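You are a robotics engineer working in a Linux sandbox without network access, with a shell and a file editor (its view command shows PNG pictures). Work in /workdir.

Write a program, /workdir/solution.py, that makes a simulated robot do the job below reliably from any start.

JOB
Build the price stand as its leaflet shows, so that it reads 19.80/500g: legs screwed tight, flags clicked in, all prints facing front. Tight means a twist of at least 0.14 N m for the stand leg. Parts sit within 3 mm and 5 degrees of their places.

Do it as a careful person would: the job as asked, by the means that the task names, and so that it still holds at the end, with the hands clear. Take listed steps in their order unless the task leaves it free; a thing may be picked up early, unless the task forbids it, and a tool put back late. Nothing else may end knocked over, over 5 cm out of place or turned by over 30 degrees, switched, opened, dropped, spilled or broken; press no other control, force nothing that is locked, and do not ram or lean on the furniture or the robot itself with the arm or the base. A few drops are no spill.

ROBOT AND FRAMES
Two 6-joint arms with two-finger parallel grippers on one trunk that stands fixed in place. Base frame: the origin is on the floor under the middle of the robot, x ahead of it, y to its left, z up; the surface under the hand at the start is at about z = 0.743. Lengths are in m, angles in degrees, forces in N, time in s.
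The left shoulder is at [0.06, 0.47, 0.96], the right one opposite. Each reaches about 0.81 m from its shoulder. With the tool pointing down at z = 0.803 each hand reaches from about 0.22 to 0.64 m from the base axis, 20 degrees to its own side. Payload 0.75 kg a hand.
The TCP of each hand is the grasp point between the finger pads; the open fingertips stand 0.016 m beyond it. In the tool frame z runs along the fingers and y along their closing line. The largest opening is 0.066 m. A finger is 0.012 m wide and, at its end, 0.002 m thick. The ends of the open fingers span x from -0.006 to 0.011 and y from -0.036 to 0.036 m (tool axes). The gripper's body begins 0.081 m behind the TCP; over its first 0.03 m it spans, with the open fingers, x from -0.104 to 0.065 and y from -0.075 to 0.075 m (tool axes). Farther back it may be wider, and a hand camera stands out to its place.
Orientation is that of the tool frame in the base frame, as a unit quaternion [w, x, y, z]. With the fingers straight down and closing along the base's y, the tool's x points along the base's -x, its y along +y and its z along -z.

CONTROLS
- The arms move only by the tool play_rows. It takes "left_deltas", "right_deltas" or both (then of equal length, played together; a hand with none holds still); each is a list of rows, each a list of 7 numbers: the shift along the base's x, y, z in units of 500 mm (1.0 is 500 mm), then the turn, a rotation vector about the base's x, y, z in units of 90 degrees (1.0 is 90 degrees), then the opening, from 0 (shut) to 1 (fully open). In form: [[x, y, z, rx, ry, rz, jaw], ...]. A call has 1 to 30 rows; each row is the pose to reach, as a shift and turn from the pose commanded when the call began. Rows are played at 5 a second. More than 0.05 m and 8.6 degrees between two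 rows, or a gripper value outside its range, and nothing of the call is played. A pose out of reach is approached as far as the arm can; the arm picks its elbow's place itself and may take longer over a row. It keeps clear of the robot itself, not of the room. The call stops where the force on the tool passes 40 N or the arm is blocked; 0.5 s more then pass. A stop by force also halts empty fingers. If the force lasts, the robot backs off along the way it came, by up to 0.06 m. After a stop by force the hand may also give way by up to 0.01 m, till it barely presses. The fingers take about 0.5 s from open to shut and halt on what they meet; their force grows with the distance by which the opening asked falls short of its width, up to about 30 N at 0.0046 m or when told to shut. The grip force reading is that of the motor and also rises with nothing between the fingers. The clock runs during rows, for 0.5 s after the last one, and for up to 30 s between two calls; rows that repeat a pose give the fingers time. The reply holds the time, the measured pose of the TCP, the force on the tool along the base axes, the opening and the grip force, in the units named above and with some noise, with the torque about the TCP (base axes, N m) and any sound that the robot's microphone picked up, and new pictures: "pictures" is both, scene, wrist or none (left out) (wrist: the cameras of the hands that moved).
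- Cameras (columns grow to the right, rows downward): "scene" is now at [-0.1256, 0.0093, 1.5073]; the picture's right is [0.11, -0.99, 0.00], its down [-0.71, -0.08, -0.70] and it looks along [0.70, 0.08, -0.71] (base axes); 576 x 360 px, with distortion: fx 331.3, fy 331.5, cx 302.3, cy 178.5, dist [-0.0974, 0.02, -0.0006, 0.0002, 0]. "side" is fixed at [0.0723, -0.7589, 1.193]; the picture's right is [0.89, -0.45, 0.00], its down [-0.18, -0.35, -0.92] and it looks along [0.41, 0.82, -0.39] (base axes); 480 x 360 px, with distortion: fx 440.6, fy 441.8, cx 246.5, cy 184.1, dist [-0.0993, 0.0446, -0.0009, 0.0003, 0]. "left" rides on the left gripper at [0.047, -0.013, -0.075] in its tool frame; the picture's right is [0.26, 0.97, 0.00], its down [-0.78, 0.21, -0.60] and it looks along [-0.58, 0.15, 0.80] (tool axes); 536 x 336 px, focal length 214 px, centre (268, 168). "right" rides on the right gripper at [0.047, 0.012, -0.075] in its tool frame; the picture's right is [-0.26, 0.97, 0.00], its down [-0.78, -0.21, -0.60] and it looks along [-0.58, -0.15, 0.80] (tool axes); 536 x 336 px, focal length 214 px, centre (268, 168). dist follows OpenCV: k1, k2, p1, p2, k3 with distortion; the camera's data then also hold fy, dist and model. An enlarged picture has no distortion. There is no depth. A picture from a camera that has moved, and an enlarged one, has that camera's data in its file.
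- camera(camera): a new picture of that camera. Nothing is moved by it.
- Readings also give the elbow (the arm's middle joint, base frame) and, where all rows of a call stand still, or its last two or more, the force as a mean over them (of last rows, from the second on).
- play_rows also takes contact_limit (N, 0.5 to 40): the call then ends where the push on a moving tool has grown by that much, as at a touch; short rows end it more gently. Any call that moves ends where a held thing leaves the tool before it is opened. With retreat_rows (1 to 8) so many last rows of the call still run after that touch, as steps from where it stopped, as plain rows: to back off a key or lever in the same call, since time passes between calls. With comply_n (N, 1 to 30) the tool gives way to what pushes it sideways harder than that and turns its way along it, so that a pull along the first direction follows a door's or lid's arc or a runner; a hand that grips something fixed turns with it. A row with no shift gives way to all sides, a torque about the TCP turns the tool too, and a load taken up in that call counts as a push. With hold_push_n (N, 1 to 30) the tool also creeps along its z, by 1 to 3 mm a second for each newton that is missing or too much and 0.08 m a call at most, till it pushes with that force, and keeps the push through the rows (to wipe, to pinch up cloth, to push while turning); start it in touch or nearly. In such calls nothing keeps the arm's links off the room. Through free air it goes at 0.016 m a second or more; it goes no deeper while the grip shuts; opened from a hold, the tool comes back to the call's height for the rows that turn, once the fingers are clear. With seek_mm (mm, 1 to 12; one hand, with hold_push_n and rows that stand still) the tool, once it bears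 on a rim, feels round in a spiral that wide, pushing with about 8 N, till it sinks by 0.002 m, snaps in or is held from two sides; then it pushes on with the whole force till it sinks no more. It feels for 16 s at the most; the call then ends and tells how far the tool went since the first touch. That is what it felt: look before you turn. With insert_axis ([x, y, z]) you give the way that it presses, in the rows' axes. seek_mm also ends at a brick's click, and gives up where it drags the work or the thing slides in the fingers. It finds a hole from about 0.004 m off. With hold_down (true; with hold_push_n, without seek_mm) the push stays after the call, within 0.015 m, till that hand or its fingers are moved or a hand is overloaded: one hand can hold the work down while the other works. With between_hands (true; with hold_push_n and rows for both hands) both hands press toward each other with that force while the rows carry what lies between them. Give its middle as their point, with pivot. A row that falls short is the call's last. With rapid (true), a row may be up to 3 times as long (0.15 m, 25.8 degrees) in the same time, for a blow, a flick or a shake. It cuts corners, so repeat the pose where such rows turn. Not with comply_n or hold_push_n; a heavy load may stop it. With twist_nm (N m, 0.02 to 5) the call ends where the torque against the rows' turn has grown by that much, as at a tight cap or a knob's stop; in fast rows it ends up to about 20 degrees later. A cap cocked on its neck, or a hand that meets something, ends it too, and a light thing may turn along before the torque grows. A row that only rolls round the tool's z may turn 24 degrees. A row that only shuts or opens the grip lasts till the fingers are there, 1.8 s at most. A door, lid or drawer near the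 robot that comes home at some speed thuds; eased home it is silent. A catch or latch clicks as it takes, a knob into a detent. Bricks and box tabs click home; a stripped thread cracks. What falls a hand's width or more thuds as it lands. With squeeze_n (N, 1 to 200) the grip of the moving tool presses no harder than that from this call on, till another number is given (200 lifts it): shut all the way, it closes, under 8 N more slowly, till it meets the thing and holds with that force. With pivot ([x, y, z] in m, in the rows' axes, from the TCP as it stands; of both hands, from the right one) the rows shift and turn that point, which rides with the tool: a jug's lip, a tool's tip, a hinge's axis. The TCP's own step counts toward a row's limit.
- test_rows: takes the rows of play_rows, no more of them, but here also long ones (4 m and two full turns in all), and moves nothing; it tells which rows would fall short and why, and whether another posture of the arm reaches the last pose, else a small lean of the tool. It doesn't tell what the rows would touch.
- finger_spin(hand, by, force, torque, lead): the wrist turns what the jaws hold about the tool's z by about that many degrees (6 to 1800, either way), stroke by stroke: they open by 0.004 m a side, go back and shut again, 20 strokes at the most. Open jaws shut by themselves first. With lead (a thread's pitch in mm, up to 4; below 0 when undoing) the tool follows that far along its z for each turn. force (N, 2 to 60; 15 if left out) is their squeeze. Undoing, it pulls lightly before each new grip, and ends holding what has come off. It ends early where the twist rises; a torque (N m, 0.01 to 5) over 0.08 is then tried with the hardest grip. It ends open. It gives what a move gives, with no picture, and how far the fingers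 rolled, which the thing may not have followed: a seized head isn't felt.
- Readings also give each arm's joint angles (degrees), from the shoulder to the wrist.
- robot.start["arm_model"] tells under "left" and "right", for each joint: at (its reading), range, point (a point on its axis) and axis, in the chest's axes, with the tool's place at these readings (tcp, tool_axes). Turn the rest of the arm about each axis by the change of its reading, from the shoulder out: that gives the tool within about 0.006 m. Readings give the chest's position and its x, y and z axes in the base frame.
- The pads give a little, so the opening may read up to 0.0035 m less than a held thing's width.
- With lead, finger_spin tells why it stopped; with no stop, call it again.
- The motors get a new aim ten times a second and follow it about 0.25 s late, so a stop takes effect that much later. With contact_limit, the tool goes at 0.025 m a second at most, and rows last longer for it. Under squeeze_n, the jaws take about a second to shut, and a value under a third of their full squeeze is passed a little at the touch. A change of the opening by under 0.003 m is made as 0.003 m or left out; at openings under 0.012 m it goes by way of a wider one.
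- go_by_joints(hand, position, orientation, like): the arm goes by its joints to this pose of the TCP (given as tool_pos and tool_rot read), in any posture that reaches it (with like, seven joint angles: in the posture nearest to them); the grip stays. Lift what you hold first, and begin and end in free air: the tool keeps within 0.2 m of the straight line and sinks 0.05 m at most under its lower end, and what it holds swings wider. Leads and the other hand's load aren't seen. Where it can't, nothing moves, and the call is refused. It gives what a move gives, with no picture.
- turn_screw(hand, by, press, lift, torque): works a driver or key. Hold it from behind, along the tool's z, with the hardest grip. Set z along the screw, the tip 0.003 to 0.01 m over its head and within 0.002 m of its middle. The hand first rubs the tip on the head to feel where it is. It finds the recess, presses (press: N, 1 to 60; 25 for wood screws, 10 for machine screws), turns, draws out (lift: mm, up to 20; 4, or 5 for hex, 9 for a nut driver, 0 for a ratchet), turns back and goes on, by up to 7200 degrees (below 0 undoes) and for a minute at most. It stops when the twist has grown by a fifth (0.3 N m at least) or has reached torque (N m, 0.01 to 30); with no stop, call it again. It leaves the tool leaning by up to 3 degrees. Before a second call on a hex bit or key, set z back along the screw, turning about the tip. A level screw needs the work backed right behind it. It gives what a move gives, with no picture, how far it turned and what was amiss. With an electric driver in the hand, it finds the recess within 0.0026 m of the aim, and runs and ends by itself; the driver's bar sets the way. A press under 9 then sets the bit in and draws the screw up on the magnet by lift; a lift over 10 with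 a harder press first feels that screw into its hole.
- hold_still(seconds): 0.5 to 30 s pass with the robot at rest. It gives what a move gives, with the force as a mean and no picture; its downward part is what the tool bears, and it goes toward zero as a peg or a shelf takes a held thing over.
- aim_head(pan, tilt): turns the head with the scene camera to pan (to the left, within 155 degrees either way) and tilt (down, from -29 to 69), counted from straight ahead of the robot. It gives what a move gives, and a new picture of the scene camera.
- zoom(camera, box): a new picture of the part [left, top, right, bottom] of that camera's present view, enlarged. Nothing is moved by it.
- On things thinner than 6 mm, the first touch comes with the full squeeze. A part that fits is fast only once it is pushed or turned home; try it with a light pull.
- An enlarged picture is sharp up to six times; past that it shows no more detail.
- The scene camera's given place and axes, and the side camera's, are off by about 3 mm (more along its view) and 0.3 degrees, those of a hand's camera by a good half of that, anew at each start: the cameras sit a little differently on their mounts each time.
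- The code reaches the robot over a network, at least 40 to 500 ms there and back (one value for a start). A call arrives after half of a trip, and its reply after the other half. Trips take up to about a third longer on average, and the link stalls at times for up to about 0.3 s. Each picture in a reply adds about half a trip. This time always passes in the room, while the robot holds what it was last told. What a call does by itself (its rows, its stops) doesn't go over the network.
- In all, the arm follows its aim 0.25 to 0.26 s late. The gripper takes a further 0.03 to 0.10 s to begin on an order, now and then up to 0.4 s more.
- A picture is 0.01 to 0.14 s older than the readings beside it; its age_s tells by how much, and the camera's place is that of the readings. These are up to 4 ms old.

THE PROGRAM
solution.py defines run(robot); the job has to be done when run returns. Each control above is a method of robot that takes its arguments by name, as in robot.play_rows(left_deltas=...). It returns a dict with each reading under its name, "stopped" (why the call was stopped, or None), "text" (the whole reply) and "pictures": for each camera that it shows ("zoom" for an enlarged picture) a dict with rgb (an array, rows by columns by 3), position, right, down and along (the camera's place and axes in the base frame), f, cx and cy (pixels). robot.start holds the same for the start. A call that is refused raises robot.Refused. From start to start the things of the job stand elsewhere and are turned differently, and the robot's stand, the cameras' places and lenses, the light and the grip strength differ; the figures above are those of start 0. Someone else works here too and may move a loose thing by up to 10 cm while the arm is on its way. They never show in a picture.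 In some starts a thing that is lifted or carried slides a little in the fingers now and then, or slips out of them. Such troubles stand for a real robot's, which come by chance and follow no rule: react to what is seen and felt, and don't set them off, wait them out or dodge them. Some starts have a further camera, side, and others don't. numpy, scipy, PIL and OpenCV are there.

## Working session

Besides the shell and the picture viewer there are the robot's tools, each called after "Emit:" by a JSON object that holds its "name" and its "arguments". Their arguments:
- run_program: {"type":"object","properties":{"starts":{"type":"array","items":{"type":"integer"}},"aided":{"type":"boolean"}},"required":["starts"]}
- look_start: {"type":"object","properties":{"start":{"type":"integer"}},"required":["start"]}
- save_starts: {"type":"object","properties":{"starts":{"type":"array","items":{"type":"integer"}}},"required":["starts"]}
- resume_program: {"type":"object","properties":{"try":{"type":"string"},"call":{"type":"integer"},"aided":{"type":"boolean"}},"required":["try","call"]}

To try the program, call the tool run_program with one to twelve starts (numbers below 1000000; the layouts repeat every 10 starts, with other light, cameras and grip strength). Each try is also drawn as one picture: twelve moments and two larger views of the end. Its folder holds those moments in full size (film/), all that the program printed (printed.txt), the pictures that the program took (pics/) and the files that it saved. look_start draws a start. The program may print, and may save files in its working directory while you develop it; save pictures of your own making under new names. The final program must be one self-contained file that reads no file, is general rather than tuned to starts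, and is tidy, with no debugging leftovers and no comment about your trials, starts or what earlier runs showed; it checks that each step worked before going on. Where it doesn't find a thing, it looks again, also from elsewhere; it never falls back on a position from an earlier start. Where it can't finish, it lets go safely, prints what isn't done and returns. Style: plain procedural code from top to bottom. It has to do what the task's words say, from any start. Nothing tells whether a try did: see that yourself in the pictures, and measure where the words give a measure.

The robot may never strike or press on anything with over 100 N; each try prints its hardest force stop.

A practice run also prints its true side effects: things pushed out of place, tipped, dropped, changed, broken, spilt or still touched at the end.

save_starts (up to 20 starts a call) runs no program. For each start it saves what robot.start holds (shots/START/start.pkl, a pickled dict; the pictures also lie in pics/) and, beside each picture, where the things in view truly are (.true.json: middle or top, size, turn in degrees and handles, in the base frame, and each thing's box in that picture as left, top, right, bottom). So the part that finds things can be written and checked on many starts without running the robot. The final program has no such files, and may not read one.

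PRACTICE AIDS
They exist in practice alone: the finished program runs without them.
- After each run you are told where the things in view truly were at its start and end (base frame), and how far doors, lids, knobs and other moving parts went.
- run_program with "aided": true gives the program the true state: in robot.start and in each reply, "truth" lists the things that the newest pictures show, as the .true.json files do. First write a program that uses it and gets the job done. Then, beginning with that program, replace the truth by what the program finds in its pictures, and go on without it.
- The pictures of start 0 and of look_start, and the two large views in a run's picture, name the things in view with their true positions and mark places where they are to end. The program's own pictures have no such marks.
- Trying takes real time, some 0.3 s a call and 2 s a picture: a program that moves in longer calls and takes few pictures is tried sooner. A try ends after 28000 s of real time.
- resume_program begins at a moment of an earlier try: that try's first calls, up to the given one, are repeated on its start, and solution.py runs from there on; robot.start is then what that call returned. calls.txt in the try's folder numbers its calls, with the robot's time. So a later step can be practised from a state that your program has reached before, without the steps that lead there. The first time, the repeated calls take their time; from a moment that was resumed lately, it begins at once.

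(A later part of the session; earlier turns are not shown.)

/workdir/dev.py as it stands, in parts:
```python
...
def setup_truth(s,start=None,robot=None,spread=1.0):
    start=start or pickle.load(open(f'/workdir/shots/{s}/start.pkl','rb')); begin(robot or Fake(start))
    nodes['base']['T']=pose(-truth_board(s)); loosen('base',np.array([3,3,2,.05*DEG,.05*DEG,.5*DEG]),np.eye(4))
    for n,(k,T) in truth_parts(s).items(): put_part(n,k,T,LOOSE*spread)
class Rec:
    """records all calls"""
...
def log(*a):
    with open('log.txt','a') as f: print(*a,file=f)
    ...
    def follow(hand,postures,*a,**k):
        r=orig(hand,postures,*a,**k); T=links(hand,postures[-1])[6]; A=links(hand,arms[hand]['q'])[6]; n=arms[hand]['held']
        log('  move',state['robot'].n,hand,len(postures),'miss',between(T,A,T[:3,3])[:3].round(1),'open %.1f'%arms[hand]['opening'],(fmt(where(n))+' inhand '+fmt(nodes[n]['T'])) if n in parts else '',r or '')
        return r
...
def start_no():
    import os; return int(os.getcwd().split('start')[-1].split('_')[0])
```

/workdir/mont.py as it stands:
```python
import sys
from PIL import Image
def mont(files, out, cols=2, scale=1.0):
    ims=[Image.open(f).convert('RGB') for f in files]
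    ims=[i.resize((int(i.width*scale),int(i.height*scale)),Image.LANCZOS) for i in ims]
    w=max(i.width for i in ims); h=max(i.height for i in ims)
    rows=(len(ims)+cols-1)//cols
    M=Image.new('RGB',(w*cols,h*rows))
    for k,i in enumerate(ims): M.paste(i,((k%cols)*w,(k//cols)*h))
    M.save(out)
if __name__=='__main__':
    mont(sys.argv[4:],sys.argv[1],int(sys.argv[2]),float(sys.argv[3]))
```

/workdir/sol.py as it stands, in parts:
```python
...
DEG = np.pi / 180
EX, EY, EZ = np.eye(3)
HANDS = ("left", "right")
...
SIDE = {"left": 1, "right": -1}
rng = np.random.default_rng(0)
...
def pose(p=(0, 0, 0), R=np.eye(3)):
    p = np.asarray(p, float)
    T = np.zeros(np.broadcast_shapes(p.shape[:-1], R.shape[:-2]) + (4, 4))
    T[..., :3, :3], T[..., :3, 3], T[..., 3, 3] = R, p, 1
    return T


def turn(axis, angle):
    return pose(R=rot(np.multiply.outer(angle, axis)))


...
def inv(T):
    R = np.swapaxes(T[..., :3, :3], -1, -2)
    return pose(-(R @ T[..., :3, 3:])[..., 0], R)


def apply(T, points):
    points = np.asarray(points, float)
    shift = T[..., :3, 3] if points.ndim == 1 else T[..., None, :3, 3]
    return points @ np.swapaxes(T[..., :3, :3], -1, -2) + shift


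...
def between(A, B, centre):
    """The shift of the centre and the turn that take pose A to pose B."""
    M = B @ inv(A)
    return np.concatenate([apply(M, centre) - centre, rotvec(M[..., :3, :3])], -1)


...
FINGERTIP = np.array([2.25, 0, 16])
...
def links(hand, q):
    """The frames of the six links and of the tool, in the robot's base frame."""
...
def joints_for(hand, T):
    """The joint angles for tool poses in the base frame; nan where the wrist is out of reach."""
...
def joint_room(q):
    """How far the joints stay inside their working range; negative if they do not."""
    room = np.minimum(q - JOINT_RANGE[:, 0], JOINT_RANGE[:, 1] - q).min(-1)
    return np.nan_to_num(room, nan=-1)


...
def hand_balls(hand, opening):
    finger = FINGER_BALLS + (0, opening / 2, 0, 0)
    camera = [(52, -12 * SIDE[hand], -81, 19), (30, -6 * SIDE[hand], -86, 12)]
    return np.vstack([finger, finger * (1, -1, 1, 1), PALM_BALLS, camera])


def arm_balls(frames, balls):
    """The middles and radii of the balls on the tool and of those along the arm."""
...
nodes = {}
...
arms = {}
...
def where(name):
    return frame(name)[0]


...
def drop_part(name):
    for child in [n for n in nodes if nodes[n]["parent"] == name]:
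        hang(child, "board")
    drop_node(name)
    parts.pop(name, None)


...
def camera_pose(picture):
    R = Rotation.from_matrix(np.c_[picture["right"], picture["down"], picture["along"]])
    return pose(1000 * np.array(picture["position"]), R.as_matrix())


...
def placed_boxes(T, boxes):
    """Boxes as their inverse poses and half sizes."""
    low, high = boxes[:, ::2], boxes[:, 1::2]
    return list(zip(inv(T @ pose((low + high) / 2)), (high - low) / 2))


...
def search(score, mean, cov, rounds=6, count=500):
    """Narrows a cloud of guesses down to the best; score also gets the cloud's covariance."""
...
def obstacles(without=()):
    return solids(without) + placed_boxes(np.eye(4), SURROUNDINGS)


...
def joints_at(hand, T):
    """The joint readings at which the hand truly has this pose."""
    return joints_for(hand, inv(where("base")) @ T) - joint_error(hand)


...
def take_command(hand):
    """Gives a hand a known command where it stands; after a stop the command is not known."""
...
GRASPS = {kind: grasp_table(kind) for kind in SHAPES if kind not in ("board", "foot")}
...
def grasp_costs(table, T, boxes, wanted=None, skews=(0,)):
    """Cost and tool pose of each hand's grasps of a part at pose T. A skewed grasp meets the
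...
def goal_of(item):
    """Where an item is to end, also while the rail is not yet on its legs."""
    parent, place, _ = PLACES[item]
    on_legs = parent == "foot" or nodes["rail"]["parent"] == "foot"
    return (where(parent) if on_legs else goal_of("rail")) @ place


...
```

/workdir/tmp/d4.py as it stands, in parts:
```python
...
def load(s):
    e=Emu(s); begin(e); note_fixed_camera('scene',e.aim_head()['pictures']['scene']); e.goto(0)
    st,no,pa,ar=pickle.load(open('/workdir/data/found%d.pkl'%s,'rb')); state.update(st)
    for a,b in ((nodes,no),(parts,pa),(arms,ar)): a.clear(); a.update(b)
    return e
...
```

```bash
cd /workdir/runs/017_start37 && python3 ../../mont.py /workdir/tmp/a.png 2 0.85 ov/0696_scene.jpg ov/0697_right.jpg ov/0699_scene.jpg ov/0700_right.jpg ov/0703_scene.jpg ov/0704_right.jpg; grep -n "^6[89][0-9]\|^70[0-3]" calls.txt | head -30
```

```text
680:680 1351.0 s zoom
681:681 1353.8 s play_rows
682:682 1356.3 s play_rows
683:683 1356.8 s zoom
684:684 1357.8 s zoom
685:685 1359.6 s play_rows
686:686 1361.3 s play_rows
687:687 1364.2 s play_rows
688:688 1364.8 s zoom
689:689 1365.7 s zoom
690:690 1371.8 s play_rows
691:691 1374.2 s play_rows
692:692 1374.8 s zoom
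693:693 1375.7 s zoom
694:694 1376.6 s zoom
695:695 1379.6 s play_rows
696:696 1380.2 s zoom
697:697 1381.2 s zoom
698:698 1384.2 s play_rows
699:699 1384.7 s zoom
700:700 1385.7 s zoom
701:701 1387.7 s play_rows
702:702 1390.7 s play_rows
703:703 1391.4 s zoom
```

View /workdir/tmp/a.png

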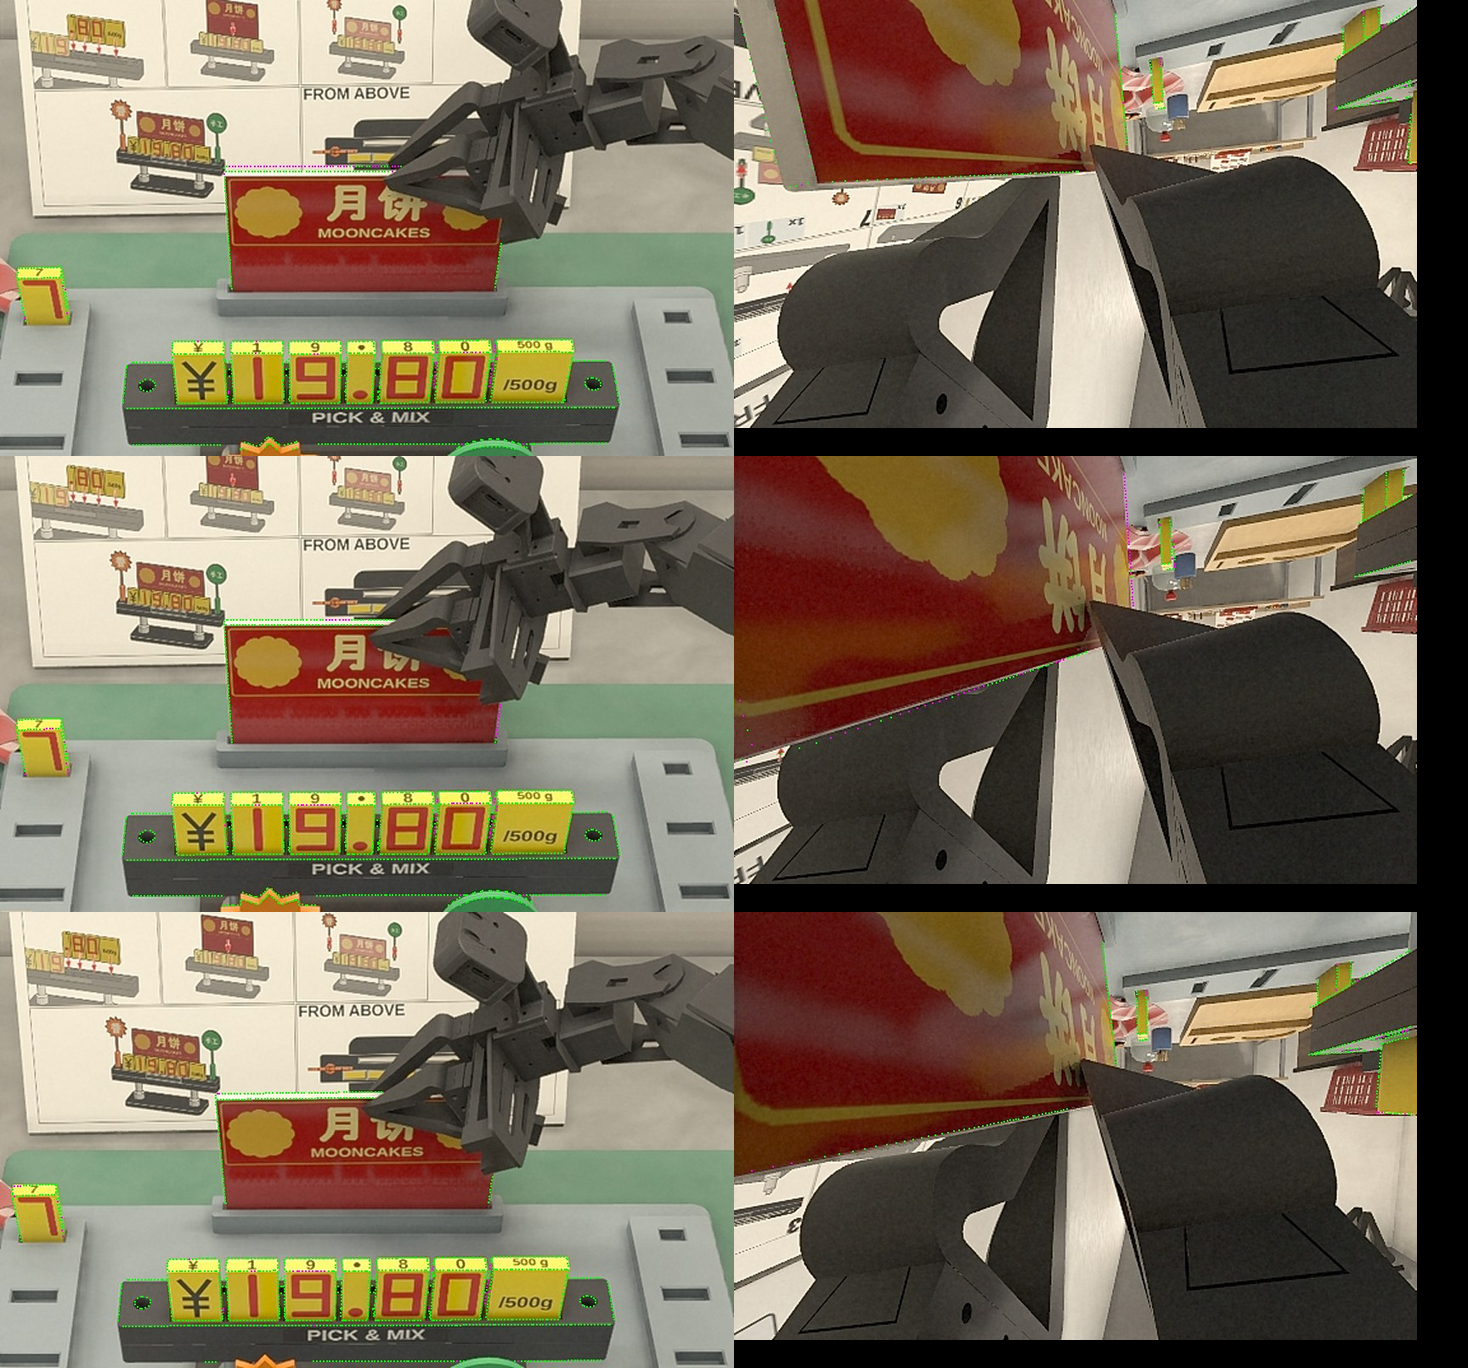

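```bash
cd /workdir
python3 mont.py tmp/a.png 2 1.5 start0/pics/000_scene.png start0/pics/000_side.png; python3 -c "
import pickle;s=pickle.load(open('shots/0/start.pkl','rb'));print(s.keys());print(s['arm_model'].keys() if hasattr(s['arm_model'],'keys') else s['arm_model'])"; ls runs/017_start32/ runs/017_start32/film
```

```text
dict_keys(['stopped', 'text', 'clock', 'left_tool_pos', 'left_tool_rot', 'left_wrist_force', 'left_moment', 'left_gripper_width', 'left_grasp_force', 'left_joint angles', 'left_elbow', 'right_tool_pos', 'right_tool_rot', 'right_wrist_force', 'right_moment', 'right_gripper_width', 'right_grasp_force', 'right_joint angles', 'right_elbow', 'chest position', 'chest axes', 'head pan, tilt', 'pictures', 'arm_model'])
dict_keys(['left', 'right'])
runs/017_start32/:
calls.txt
ck_leftleg.pkl
ck_ready.pkl
film
film.png
log.txt
ov
pics
printed.txt
solution.py

runs/017_start32/film:
00_0s.png
01_12s.png
02_18s.png
03_32s.png
04_53s.png
05_65s.png
06_78s.png
07_92s.png
08_108s.png
09_115s.png
10_133s.png
11_141s.png
```

View /workdir/runs/017_start32/film.png

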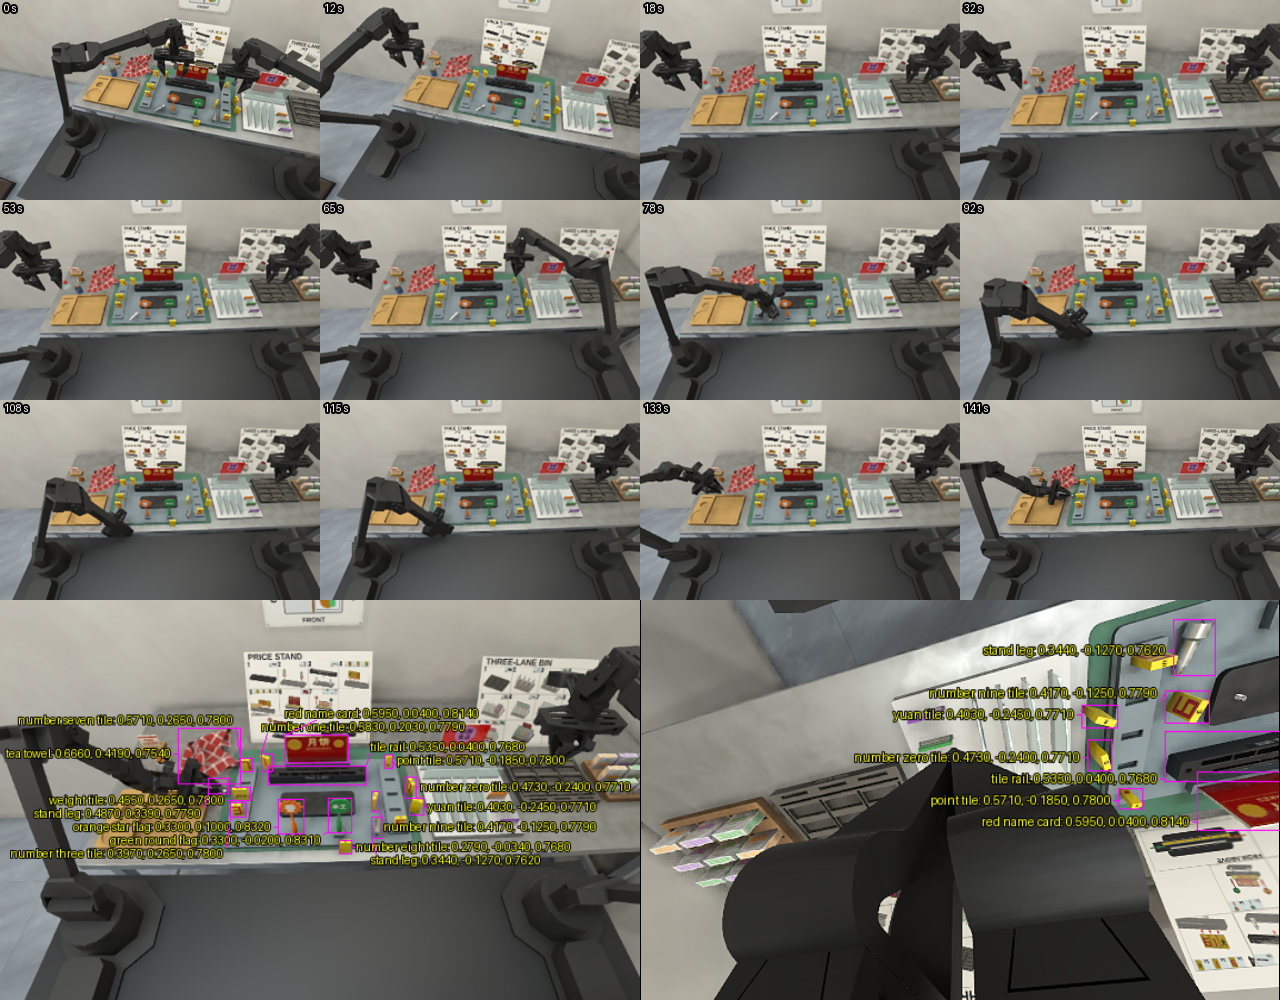

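```bash
cd /workdir && cat > tmp/k1.py <<'E'
from dev import *
st=pickle.load(open('shots/0/start.pkl','rb'))
for cam in ('scene','side'):
    p=st['pictures'][cam]; T=camera_pose(p); im=cv2.resize((255*(p['rgb']/255.)**0.5).astype(np.uint8),None,fx=2,fy=2,interpolation=cv2.INTER_CUBIC)
    K=np.array([[p['f'],0,p['cx']],[0,p.get('fy',p['f']),p['cy']],[0,0,1]])
    def draw(P,c):
        C=apply(inv(T),P); C=C[(C[:,2]>50)&(np.abs(C[:,:2]/C[:,2:]).max(1)<1.1)]
        if len(C):
            for u in cv2.projectPoints(C,np.zeros(3),np.zeros(3),K,np.array(p['dist']))[0][:,0]: cv2.circle(im,(int(u[0]*2),int(u[1]*2)),1,c,-1)
    ys=np.arange(-600,600,10.)
    for x,c in((140,(255,0,0)),(160,(0,255,0)),(180,(0,0,255))): draw(np.c_[0*ys+x,ys,0*ys+833],c)
    for y in(-560,560): draw(np.c_[ys/3,0*ys+y,0*ys+833],(255,255,0))
    cv2.imwrite('tmp/%s.png'%cam,im[...,::-1])
E
./py tmp/k1.py; python3 mont.py tmp/a.png 1 1 tmp/scene.png tmp/side.png
```

```text
(no output)
```

View /workdir/tmp/a.png

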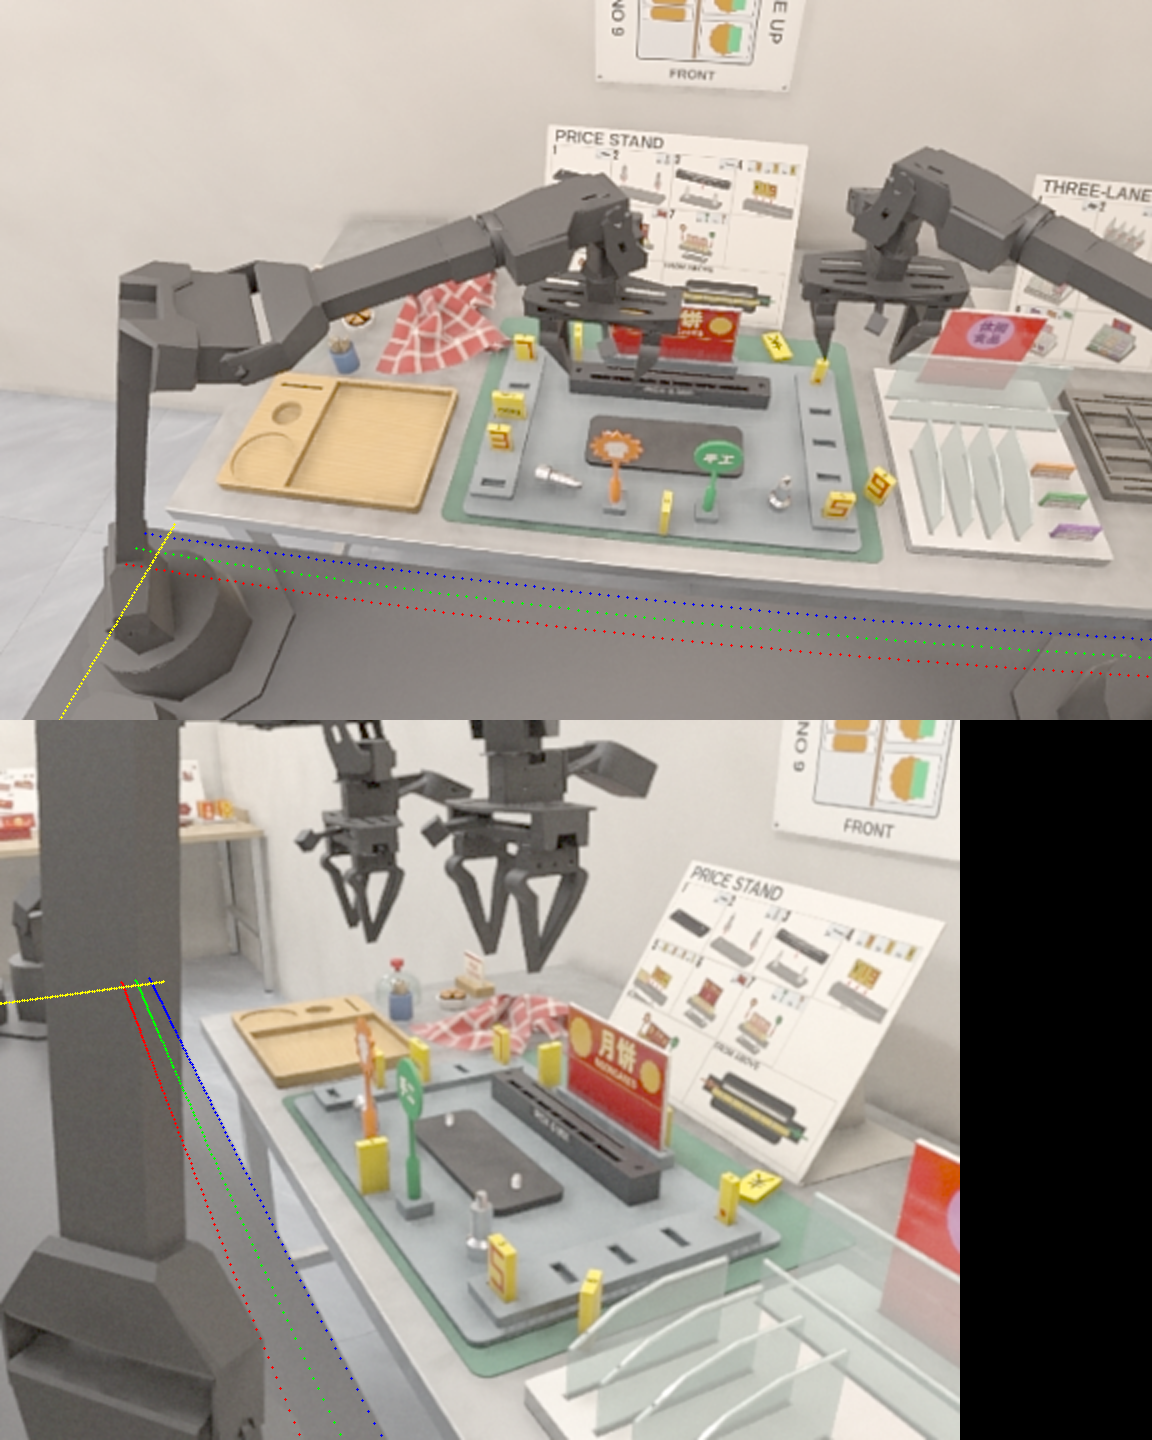

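```bash
cd /workdir && cat > solution.py <<'E'
import sys; sys.path.insert(0,'/workdir')
from dev import *
def run(robot):
    s=start_no(); rec=Rec(robot); setup_truth(s,robot.start,rec)
    nodes['base']['T']=np.eye(4)
    for n in list(parts):
        if n!='board': drop_part(n)
    deck=placed_boxes(np.eye(4),np.array([(-300,172,-620,620,600,833.)]))
    out=[]
    for hand in HANDS:
        take_command(hand)
        T0=pose((330,250*SIDE[hand],980))@turn(EY,180*DEG); follow(hand,np.linspace(arms[hand]['q'],joints_for(hand,T0),20)[1:])
        balls=hand_balls(hand,66); done=0
        while done<45:
            T=pose((rng.uniform(230,380),SIDE[hand]*rng.uniform(-50,280),rng.uniform(760,830)))@turn(EZ,rng.uniform(-1.6,1.6))@turn(EY,(180-rng.uniform(0,90))*DEG)@turn(EZ,rng.uniform(-3,3))
            way=pose(np.linspace((90,0,90),(0,0,0),19))@T; q=joints_for(hand,way)
            if joint_room(q).min()<5*DEG or np.ptp(q,axis=0).max()>1: continue
            def clear(q):
                m,r=arm_balls(links(hand,q),balls); B,h=deck[0]; d=np.linalg.norm(np.maximum(np.abs(apply(B,m))-h,0),axis=-1)-r
                return d.min(1),d.argmin(1)
            c,who=clear(q); lead=np.linspace(arms[hand]['q'],q[0],9)[1:-1]
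            if c[0]<35 or c[-1]>-8 or clear(lead)[0].min()<35: continue
            poses=np.concatenate([links(hand,lead)[6],way]); A=arms[hand]['command']
            rows=[np.r_[between(A,B,A[:3,3])/np.repeat([500,90*DEG],3),1].tolist() for B in poses]
            try: r=robot.test_rows(**{hand+'_deltas':rows})
            except robot.Refused as e: log('refused',e); done+=1; continue
            done+=1; t=r['text']; m=re.search(r'row (\d+)',t)
            k=int(m.group(1))-1-7 if m else None
            log(hand,k,(c[k-1].round(),c[k].round(),who[k]-len(balls)) if k is not None and k>0 else c[-1].round(),t[:160].replace('\n','|'))
        follow(hand,np.linspace(arms[hand]['q'],joints_for(hand,pose((270,430*SIDE[hand],1090))@turn(EY,180*DEG)),20)[1:])
E
cat > tmp/c1.py <<'E'
from dev import *
class R: start=None
st,no,pa,ar,n=pickle.load(open('/workdir/runs/017_start37/ck_weight.pkl','rb'))
for a,b in ((state,st),(nodes,no),(parts,pa),(arms,ar)): a.clear(); a.update(b)
for dy in (0,130):
    nodes['base']['T']=nodes['base']['T']@pose((0,-dy,0))
    boxes=obstacles(['card']); tab=GRASPS['card']; giving=grasp_costs(tab,goal_of('card'),boxes)[0]
    for sk in (0,3,5,7,10,14):
        c,tools,sq=grasp_costs(tab,where('card'),boxes,None,(sk,-sk)); tot=c+2*giving
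        for h in range(2):
            for k in np.argsort(tot[h])[:2]:
                if np.isfinite(tot[h,k]): print(dy,sk,HANDS[h],'%.1f %.1f'%(c[h,k],giving[h,k]),apply(tab['T'][k],FINGERTIP).round(),tab['T'][k][:3,2].round(2),(joints_at(HANDS[h],tools[h,k])/DEG).round())
E
./py tmp/c1.py
```

```text
0 5 right 4.2 1.8 [  0. -78. 110.] [ 0.    0.77 -0.64] [19. 65. 32. 49. 66. 95.]
0 5 right 4.2 1.8 [  0. -78. 110.] [ 0.    0.77 -0.64] [ 19.  65.  31.  48.  67. -84.]
0 7 right 4.4 1.6 [  0. -48. 110.] [ 0.    0.87 -0.5 ] [ 20.  65.  36.  62.  60. -93.]
0 7 right 4.4 1.6 [  0. -48. 110.] [ 0.    0.87 -0.5 ] [20. 66. 37. 62. 60. 86.]
0 10 right 4.5 1.1 [  0. -23. 110.] [ 0.    0.87 -0.5 ] [ 23.  65.  37.  62.  55. -92.]
0 10 right 4.6 1.1 [  0. -23. 110.] [ 0.    0.87 -0.5 ] [22. 65. 37. 62. 54. 87.]
0 14 left 6.1 1.8 [  0.  78. 110.] [ 0.   -0.77 -0.64] [ 25.  65.  31.  49.  52. 105.]
0 14 left 6.2 1.8 [  0.  78. 110.] [ 0.   -0.77 -0.64] [ 26.  66.  29.  49.  53. -73.]
0 14 right 4.8 0.7 [  0.   2. 110.] [ 0.    0.87 -0.5 ] [ 26.  65.  38.  62.  48. -91.]
0 14 right 5.0 0.7 [  0. -24. 109.] [ 0.    0.64 -0.77] [ 27.  65.  28.  31.  58. 110.]
130 3 left 3.3 1.3 [  0.  48. 110.] [ 0.   -0.77 -0.64] [14. 65. 32. 54. 71. 96.]
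130 3 left 3.3 1.3 [  0.  48. 110.] [ 0.   -0.77 -0.64] [ 15.  65.  31.  54.  71. -83.]
130 5 left 3.3 0.9 [  0.  23. 110.] [ 0.   -0.77 -0.64] [17. 65. 31. 54. 67. 98.]
130 5 left 3.3 0.9 [  0.  23. 110.] [ 0.   -0.77 -0.64] [ 17.  65.  30.  53.  68. -81.]
130 7 left 3.5 0.7 [  0.  -2. 110.] [ 0.   -0.87 -0.5 ] [ 18.  65.  37.  67.  61. -90.]
130 7 left 3.3 0.9 [  0.  23. 110.] [ 0.   -0.77 -0.64] [17. 62. 38. 54. 63. 95.]
130 10 left 3.4 0.5 [  0.  -2. 110.] [ 0.   -0.77 -0.64] [20. 61. 39. 54. 58. 97.]
130 10 left 3.4 0.5 [  0.  -2. 110.] [ 0.   -0.77 -0.64] [ 20.  62.  38.  53.  58. -82.]
130 14 left 3.8 0.3 [  0.  -1. 109.] [ 0.   -0.64 -0.77] [ 23.  59.  39.  39.  55. 107.]
130 14 left 3.8 0.3 [  0.  -1. 109.] [ 0.   -0.64 -0.77] [ 23.  59.  38.  39.  56. -72.]
```

Emit:
{"name": "run_program", "arguments": {"starts": [32]}}

```text
start 32: the program ran to its end; ended at 46 s after 96 calls; force stops 0; side effects: none; picture: runs/018_start32/film.png
truly, at the start (base frame, m): tile rail middle [0.535, 0.04, 0.768], turned -90.0 degrees; yuan tile middle [0.403, -0.245, 0.771], turned 63.0 degrees; number one tile middle [0.583, 0.203, 0.779], turned -119.0 degrees; number nine tile middle [0.417, -0.125, 0.779], turned -20.0 degrees; point tile middle [0.571, -0.185, 0.78], turned -90.0 degrees; number eight tile middle [0.279, -0.034, 0.768], turned 90.0 degrees; number zero tile middle [0.473, -0.24, 0.771], turned -164.0 degrees; weight tile middle [0.455, 0.265, 0.78], turned -90.0 degrees; red name card middle [0.595, 0.04, 0.814], turned -90.0 degrees; stand leg middle [0.329, 0.177, 0.762], turned -153.0 degrees; stand leg middle [0.344, -0.127, 0.762], turned -84.0 degrees; orange star flag middle [0.33, 0.1, 0.832], turned -90.0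 degrees; green round flag middle [0.33, -0.02, 0.831], turned -90.0 degrees; number five tile middle [0.339, -0.185, 0.78], turned -90.0 degrees; clear divider middle [0.39, -0.31, 0.79], turned 0.0 degrees; stand foot middle [0.43, 0.04, 0.763], turned -90.0 degrees
truly, at the end (base frame, m): tile rail middle [0.535, 0.04, 0.768], turned -90.0 degrees; yuan tile middle [0.403, -0.245, 0.771], turned 63.0 degrees; number one tile middle [0.583, 0.203, 0.779], turned -119.0 degrees; number nine tile middle [0.417, -0.125, 0.779], turned -20.0 degrees; point tile middle [0.571, -0.185, 0.78], turned -90.0 degrees; number eight tile middle [0.279, -0.034, 0.768], turned 90.0 degrees; number zero tile middle [0.473, -0.24, 0.771], turned -164.0 degrees; weight tile middle [0.455, 0.265, 0.78], turned -90.0 degrees; red name card middle [0.595, 0.04, 0.814], turned -90.0 degrees; stand leg middle [0.329, 0.177, 0.762], turned -153.0 degrees; stand leg middle [0.344, -0.127, 0.762], turned -84.0 degrees; orange star flag middle [0.33, 0.1, 0.832], turned -90.0 degrees; green round flag middle [0.33, -0.02, 0.831], turned -90.0 degrees; clear divider middle [0.39, -0.424, 0.79], turned 0.0 degrees; clear divider middle [0.39, -0.386, 0.79], turned 0.0 degrees; purple price tag middle [0.335, -0.5, 0.768], turned -90.0 degrees
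```

```bash
cd /workdir && sed 's/np.float64//g; s/np.int64//g' runs/018_start32/log.txt | cut -c1-190 | head -92
```

```text
left 12 ((-4.0), (-9.0), (-5)) left hand would fall short: row 20, 21, 22, 23, 24, 25, 26 (row 20: the arm would meet the robot's body; short by 0.009 m and 0.0 degrees; no clear posture rea
left 0 -31.0 left hand would fall short: row 8, 9, 10, 11, 12, 13, 14, 15, 16, 17, 18, 19, 20, 21, 22, 23, 24, 25, 26 (row 8: joint 4 at its end (1 is at the shoulder); shor
left 15 ((5.0), (-0.0), (-18)) left hand would fall short: row 23, 24, 25, 26 (row 23: the arm would meet the robot's body; short by 0.006 m and 0.0 degrees; no clear posture reaches the las
left 15 ((-12.0), (-19.0), (-3)) left hand would fall short: row 23, 24, 25, 26 (row 23: the arm would meet the robot's body; short by 0.005 m and 0.0 degrees; no clear posture reaches the l
left -1 -18.0 left hand would fall short: row 7, 8, 9, 10, 11, 12, 13, 14, 15, 16, 17, 18, 19, 20, 21, 22, 23, 24, 25, 26 (row 7: joint 6 at its end (1 is at the shoulder); s
left 13 ((8.0), (1.0), (-17)) left hand would fall short: row 21, 22, 23, 24, 25, 26 (row 21: the arm would meet the robot's body; short by 0.007 m and 0.0 degrees; no clear posture reaches 
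left -1 -10.0 left hand would fall short: row 7, 24, 25, 26 (row 7: the arm would meet the other arm; short by 0.034 m and 292.0 degrees; no clear posture reaches the last po
left 13 ((5.0), (-1.0), (-25)) left hand would fall short: row 21, 22, 23, 24, 25, 26 (row 21: the arm would meet the robot's body; short by 0.01 m and 0.0 degrees; no clear posture reaches 
left 12 ((9.0), (4.0), (-17)) left hand would fall short: row 20, 21, 22, 23, 24, 25, 26 (row 20: the arm would meet the robot's body; short by 0.005 m and 0.0 degrees; no clear posture reac
left 16 ((-6.0), (-11.0), (-3)) left hand would fall short: row 24, 25, 26 (row 24: the arm would meet the robot's body; short by 0.008 m and 0.0 degrees; no clear posture reaches the last p
left 17 ((-22.0), (-29.0), (-3)) left hand would fall short: row 25, 26 (row 25: the arm would meet the robot's body; short by 0.009 m and 0.0 degrees; no clear posture reaches the last pose
left 10 ((3.0), (-2.0), (-3)) left hand would fall short: row 18, 19, 20, 21, 22, 23, 24, 25, 26 (row 18: the arm would meet the robot's body; short by 0.006 m and 0.0 degrees; no clear post
left 15 ((11.0), (6.0), (-25)) left hand would fall short: row 23, 24, 25, 26 (row 23: the arm would meet the robot's body; short by 0.006 m and 0.0 degrees; no clear posture reaches the las
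left 0 -31.0 left hand would fall short: row 8, 9, 10, 11, 12, 13, 21, 22, 23, 24, 25, 26 (row 8: the arm can't take that pose from this posture; short by 0.005 m and 42.0 d
left 13 ((-0.0), (-5.0), (-5)) left hand would fall short: row 21, 22, 23, 24, 25, 26 (row 21: the arm would meet the robot's body; short by 0.006 m and 0.0 degrees; no clear posture reaches
left 10 ((-1.0), (-8.0), (-2)) left hand would fall short: row 18, 19, 20, 21, 22, 23, 24, 25, 26 (row 18: the arm would meet the robot's body; short by 0.007 m and 0.0 degrees; no clear pos
left -2 -15.0 left hand would fall short: row 6, 7, 8, 9, 10, 11, 12, 13, 14, 15, 16, 17, 18, 19, 20, 21, 22, 23, 24, 25, 26 (row 6: joint 6 at its end (1 is at the shoulder)
left 15 ((-15.0), (-22.0), (-3)) left hand would fall short: row 23, 24, 25, 26 (row 23: the arm would meet the robot's body; short by 0.008 m and 0.0 degrees; no clear posture reaches the l
left -2 -34.0 left hand would fall short: row 6, 7, 8, 9, 10, 11, 12, 13, 14, 15, 16, 17, 18, 19, 20, 21, 22, 23, 24, 25, 26 (row 6: joint 6 at its end (1 is at the shoulder)
left 16 ((7.0), (1.0), (-4)) left hand would fall short: row 24, 25, 26 (row 24: the arm would meet the robot's body; short by 0.004 m and 0.0 degrees; another posture of the arm reaches th
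left None -13.0 every row is in reach
left -1 -31.0 left hand would fall short: row 7, 8, 9, 10, 11, 12, 13, 14, 15, 16, 17, 18, 19, 20, 21, 22, 23, 24, 25, 26 (row 7: joint 6 at its end (1 is at the shoulder); s
left 13 ((23.0), (17.0), (-2)) left hand would fall short: row 21, 22, 23, 24, 25, 26 (row 21: the arm would meet the robot's body; short by 0.004 m and 0.0 degrees; no clear posture reaches
left 15 ((8.0), (1.0), (-17)) left hand would fall short: row 23, 24, 25, 26 (row 23: the arm would meet the robot's body; short by 0.004 m and 0.0 degrees; no clear posture reaches the last
left -1 -11.0 left hand would fall short: row 7, 8, 9, 10, 11, 12, 13, 14, 15, 16, 17, 18, 19, 20, 21, 22, 23, 24, 25, 26 (row 7: joint 6 at its end (1 is at the shoulder); s
left 13 ((10.0), (5.0), (-17)) left hand would fall short: row 21, 22, 23, 24, 25, 26 (row 21: the arm would meet the robot's body; short by 0.009 m and 0.0 degrees; no clear posture reaches
left 16 ((-7.0), (-12.0), (-2)) left hand would fall short: row 24, 25, 26 (row 24: the arm would meet the robot's body; short by 0.008 m and 0.0 degrees; no clear posture reaches the last p
left 12 ((-6.0), (-13.0), (-5)) left hand would fall short: row 20, 21, 22, 23, 24, 25, 26 (row 20: the arm would meet the robot's body; short by 0.006 m and 0.0 degrees; no clear posture re
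left 14 ((-6.0), (-13.0), (-2)) left hand would fall short: row 22, 23, 24, 25, 26 (row 22: the arm would meet the robot's body; short by 0.009 m and 0.0 degrees; no clear posture reaches th
left 17 ((-6.0), (-11.0), (-5)) left hand would fall short: row 25, 26 (row 25: the arm would meet the robot's body; short by 0.004 m and 0.0 degrees; no clear posture reaches the last pose 
left 16 ((5.0), (-2.0), (-17)) left hand would fall short: row 24, 25, 26 (row 24: the arm would meet the robot's body; short by 0.007 m and 0.0 degrees; no clear posture reaches the last po
left 0 -31.0 left hand would fall short: row 8, 18, 19, 20, 21, 22, 23, 24, 25, 26 (row 8: the arm would meet the other arm; short by 0.059 m and 261.0 degrees; no clear pos
left 17 ((-3.0), (-9.0), (-2)) left hand would fall short: row 25, 26 (row 25: the arm would meet the robot's body; short by 0.004 m and 0.0 degrees; no clear posture reaches the last pose f
left 18 ((-3.0), (-10.0), (-2)) left hand would fall short: row 26 (row 26: the arm would meet the robot's body; short by 0.005 m and 0.0 degrees; no clear posture reaches the last pose from
left -1 -31.0 left hand would fall short: row 7, 8, 9, 10, 11, 12, 13, 14, 15, 16, 17, 18, 19, 20, 21, 22, 23, 24, 25, 26 (row 7: joint 6 at its end (1 is at the shoulder); s
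left 13 ((-12.0), (-19.0), (-3)) left hand would fall short: row 21, 22, 23, 24, 25, 26 (row 21: the arm would meet the robot's body; short by 0.006 m and 0.0 degrees; no clear posture reach
left 13 ((2.0), (-3.0), (-3)) left hand would fall short: row 21, 22, 23, 24, 25, 26 (row 21: the arm would meet the robot's body; short by 0.006 m and 0.0 degrees; no clear posture reaches 
left 17 ((-9.0), (-14.0), (-5)) left hand would fall short: row 25, 26 (row 25: the arm would meet the robot's body; short by 0.007 m and 0.0 degrees; no clear posture reaches the last pose 
left 0 -31.0 left hand would fall short: row 8, 9, 10, 11, 12, 13, 14, 15, 16, 17, 18, 19, 20, 21, 22, 23, 24, 25, 26 (row 8: joint 6 at its end (1 is at the shoulder); shor
left -3 -17.0 left hand would fall short: row 5, 6, 7, 8, 9, 10, 11, 12, 13, 14, 15, 16, 17, 18, 19, 20, 21, 22, 23, 24, 25, 26 (row 5: joint 6 at its end (1 is at the should
left -1 -31.0 left hand would fall short: row 7, 8, 9, 10, 11, 12, 13, 14, 15, 16, 17, 18, 19, 20, 21, 22, 23, 24, 25, 26 (row 7: joint 6 at its end (1 is at the shoulder); s
left 0 -11.0 left hand would fall short: row 8, 9, 10, 11, 12, 26 (row 8: the arm would meet the other arm; short by 0.03 m and 11.0 degrees; no clear posture reaches the la
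left -1 -20.0 left hand would fall short: row 7, 8, 9, 10, 11, 12, 13, 14, 15, 16, 17, 18, 19, 20, 21, 22, 23, 24, 25, 26 (row 7: joint 6 at its end (1 is at the shoulder); s
left 16 ((2.0), (-3.0), (-2)) left hand would fall short: row 24, 25, 26 (row 24: the arm would meet the robot's body; short by 0.003 m and 0.0 degrees; no clear posture reaches the last pos
left 17 ((-11.0), (-17.0), (-5)) left hand would fall short: row 25, 26 (row 25: the arm would meet the robot's body; short by 0.007 m and 0.0 degrees; no clear posture reaches the last pose
right -1 -15.0 right hand would fall short: row 7, 8, 9, 10, 11, 12, 13, 14, 15, 16, 17, 18, 19, 20, 21, 22, 23, 24, 25, 26 (row 7: the arm can't take that pose from this post
right 8 ((-2.0), (-8.0), (-5)) right hand would fall short: row 16, 17, 18, 19, 20, 21, 22, 23, 24, 25, 26 (row 16: the arm would meet the robot's body; short by 0.006 m and 0.0 degrees; no 
right 11 ((7.0), (2.0), (-4)) right hand would fall short: row 19, 20, 21, 22, 23, 24, 25, 26 (row 19: the arm would meet the robot's body; short by 0.009 m and 0.0 degrees; no clear posture
right 17 ((-4.0), (-9.0), (-5)) right hand would fall short: row 25, 26 (row 25: the arm would meet the robot's body; short by 0.006 m and 0.0 degrees; no clear posture reaches the last pose
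right 16 ((10.0), (3.0), (-18)) right hand would fall short: row 24, 25, 26 (row 24: the arm would meet the robot's body; short by 0.006 m and 0.0 degrees; no clear posture reaches the last 
right 8 ((4.0), (-4.0), (-10)) right hand would fall short: row 16, 17, 18, 19, 20, 21, 22, 23, 24, 25, 26 (row 16: the arm would meet the robot's body; short by 0.009 m and 0.0 degrees; no 
right 12 ((7.0), (2.0), (-10)) right hand would fall short: row 20, 21, 22, 23, 24, 25, 26 (row 20: the arm would meet the robot's body; short by 0.01 m and 0.0 degrees; no clear posture rea
right 10 ((-2.0), (-7.0), (-5)) right hand would fall short: row 18, 19, 20, 21, 22, 23, 24, 25, 26 (row 18: the arm would meet the robot's body; short by 0.004 m and 0.0 degrees; no clear p
right 8 ((1.0), (-6.0), (-10)) right hand would fall short: row 16, 17, 18, 19, 20, 21, 22, 23, 24, 25, 26 (row 16: the arm would meet the robot's body; short by 0.009 m and 0.0 degrees; no 
right -1 -30.0 right hand would fall short: row 7, 8, 9, 10, 11, 12, 13, 14, 15, 16, 17, 18, 19, 20, 21, 22, 23, 24, 25, 26 (row 7: joint 6 at its end (1 is at the shoulder); 
right 12 ((-12.0), (-19.0), (-3)) right hand would fall short: row 20, 21, 22, 23, 24, 25, 26 (row 20: the arm would meet the robot's body; short by 0.007 m and 0.0 degrees; no clear posture
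right 11 ((8.0), (1.0), (-10)) right hand would fall short: row 19, 20, 21, 22, 23, 24, 25, 26 (row 19: the arm would meet the robot's body; short by 0.006 m and 0.0 degrees; no clear postur
right 14 ((6.0), (-1.0), (-4)) right hand would fall short: row 22, 23, 24, 25, 26 (row 22: the arm would meet the robot's body; short by 0.008 m and 0.0 degrees; no clear posture reaches th
right 15 ((7.0), (0.0), (-18)) right hand would fall short: row 23, 24, 25, 26 (row 23: the arm would meet the robot's body; short by 0.007 m and 0.0 degrees; no clear posture reaches the la
right -2 -42.0 right hand would fall short: row 6, 7, 8, 9, 10, 11, 12, 13, 14, 15, 16, 17, 18, 19, 20, 21, 22, 23, 24, 25, 26 (row 6: joint 6 at its end (1 is at the shoulder
right 16 ((10.0), (3.0), (-55)) right hand would fall short: row 24, 25, 26 (row 24: the arm would meet the robot's body; short by 0.009 m and 0.0 degrees; no clear posture reaches the last 
right -1 -22.0 right hand would fall short: row 7, 8, 9, 10, 11, 12, 13, 14, 15, 16, 17, 18, 19, 20, 21, 22, 23, 24, 25, 26 (row 7: joint 6 at its end (1 is at the shoulder); 
right 8 ((8.0), (3.0), (-18)) right hand would fall short: row 16, 17, 18, 19, 20, 21, 22, 23, 24, 25, 26 (row 16: the arm would meet the robot's body; short by 0.01 m and 0.0 degrees; no cl
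right 14 ((-15.0), (-22.0), (-3)) right hand would fall short: row 22, 23, 24, 25, 26 (row 22: the arm would meet the robot's body; short by 0.008 m and 0.0 degrees; no clear posture reaches
right 9 ((-0.0), (-5.0), (-3)) right hand would fall short: row 17, 18, 19, 20, 21, 22, 23, 24, 25, 26 (row 17: the arm would meet the robot's body; short by 0.003 m and 0.0 degrees; no clea
right 10 ((7.0), (0.0), (-10)) right hand would fall short: row 18, 19, 20, 21, 22, 23, 24, 25, 26 (row 18: the arm would meet the robot's body; short by 0.009 m and 0.0 degrees; no clear po
right 0 -31.0 right hand would fall short: row 8, 9, 10, 11, 12, 13, 14, 15, 16, 17, 18, 19, 20, 21, 22, 23, 24, 25, 26 (row 8: joint 6 at its end (1 is at the shoulder); sho
right 15 ((8.0), (2.0), (-4)) right hand would fall short: row 23, 24, 25, 26 (row 23: the arm would meet the robot's body; short by 0.008 m and 0.0 degrees; no clear posture reaches the las
right 9 ((7.0), (0.0), (-10)) right hand would fall short: row 17, 18, 19, 20, 21, 22, 23, 24, 25, 26 (row 17: the arm would meet the robot's body; short by 0.007 m and 0.0 degrees; no clear
right 0 -8.0 right hand would fall short: row 8, 9, 10, 11, 12, 13, 14, 15, 16, 17, 18, 19, 20, 21, 22, 23, 24, 25, 26 (row 8: joint 6 at its end (1 is at the shoulder); sho
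right -3 -18.0 right hand would fall short: row 5, 6, 7, 8, 9, 10, 11, 12, 13, 14, 15, 16, 17, 18, 19, 20, 21, 22, 23, 24, 25, 26 (row 5: joint 6 at its end (1 is at the shoul
right 11 ((-4.0), (-9.0), (-3)) right hand would fall short: row 19, 20, 21, 22, 23, 24, 25, 26 (row 19: the arm would meet the robot's body; short by 0.007 m and 0.0 degrees; no clear postu
right -1 -31.0 right hand would fall short: row 7, 8, 19, 20, 21, 22, 23, 24, 25, 26 (row 7: the arm can't take that pose from this posture; short by 0.005 m and 43.0 degrees;
right 14 ((8.0), (3.0), (-4)) right hand would fall short: row 22, 23, 24, 25, 26 (row 22: the arm would meet the robot's body; short by 0.006 m and 0.0 degrees; no clear posture reaches the
right 9 ((6.0), (1.0), (-3)) right hand would fall short: row 17, 18, 19, 20, 21, 22, 23, 24, 25, 26 (row 17: the arm would meet the robot's body; short by 0.005 m and 0.0 degrees; no clear
right 16 ((-19.0), (-26.0), (-3)) right hand would fall short: row 24, 25, 26 (row 24: the arm would meet the robot's body; short by 0.01 m and 0.0 degrees; no clear posture reaches the last
right -1 -31.0 right hand would fall short: row 7, 8, 9, 10, 11, 12, 13, 14, 15, 16, 17, 18, 19, 20, 21, 22, 23, 24, 25, 26 (row 7: joint 6 at its end (1 is at the shoulder); 
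right 16 ((1.0), (-4.0), (-5)) right hand would fall short: row 24, 25, 26 (row 24: the arm would meet the robot's body; short by 0.005 m and 0.0 degrees; no clear posture reaches the last p
right 11 ((-5.0), (-11.0), (-5)) right hand would fall short: row 19, 20, 21, 22, 23, 24, 25, 26 (row 19: the arm would meet the robot's body; short by 0.007 m and 0.0 degrees; no clear post
right 12 ((-8.0), (-13.0), (-5)) right hand would fall short: row 20, 21, 22, 23, 24, 25, 26 (row 20: the arm would meet the robot's body; short by 0.006 m and 0.0 degrees; no clear posture 
right -2 -42.0 right hand would fall short: row 6, 7, 8, 9, 10, 11, 12, 13, 14, 15, 16, 17, 18, 19, 20, 21, 22, 23, 24, 25, 26 (row 6: the arm can't take that pose from this p
right 11 ((2.0), (-3.0), (-2)) right hand would fall short: row 19, 20, 21, 22, 23, 24, 25, 26 (row 19: the arm would meet the robot's body; short by 0.009 m and 0.0 degrees; no clear postur
right 17 ((-7.0), (-12.0), (-5)) right hand would fall short: row 25, 26 (row 25: the arm would meet the robot's body; short by 0.005 m and 0.0 degrees; no clear posture reaches the last pos
right 15 ((2.0), (-3.0), (-2)) right hand would fall short: row 23, 24, 25, 26 (row 23: the arm would meet the robot's body; short by 0.004 m and 0.0 degrees; no clear posture reaches the la
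right -1 -27.0 right hand would fall short: row 7, 8, 9, 10, 11, 12, 13, 14, 15, 16, 17, 18, 19, 20, 21, 22, 23, 24, 25, 26 (row 7: joint 6 at its end (1 is at the shoulder); 
right 17 ((2.0), (-3.0), (-2)) right hand would fall short: row 25, 26 (row 25: the arm would meet the robot's body; short by 0.005 m and 0.0 degrees; no clear posture reaches the last pose 
right 12 ((9.0), (4.0), (-3)) right hand would fall short: row 20, 21, 22, 23, 24, 25, 26 (row 20: the arm would meet the robot's body; short by 0.005 m and 0.0 degrees; no clear posture rea
right 6 ((10.0), (5.0), (-4)) right hand would fall short: row 14, 15, 16, 17, 18, 19, 20, 21, 22, 23, 24, 25, 26 (row 14: the arm would meet the robot's body; short by 0.005 m and 0.0 degre
right 15 ((-5.0), (-12.0), (-2)) right hand would fall short: row 23, 24, 25, 26 (row 23: the arm would meet the robot's body; short by 0.007 m and 0.0 degrees; no clear posture reaches the 
right -2 -37.0 right hand would fall short: row 6, 7, 8, 9, 10, 11, 12, 13, 14, 15, 16, 17, 18, 19, 20, 21, 22, 23, 24, 25, 26 (row 6: joint 6 at its end (1 is at the shoulder
```

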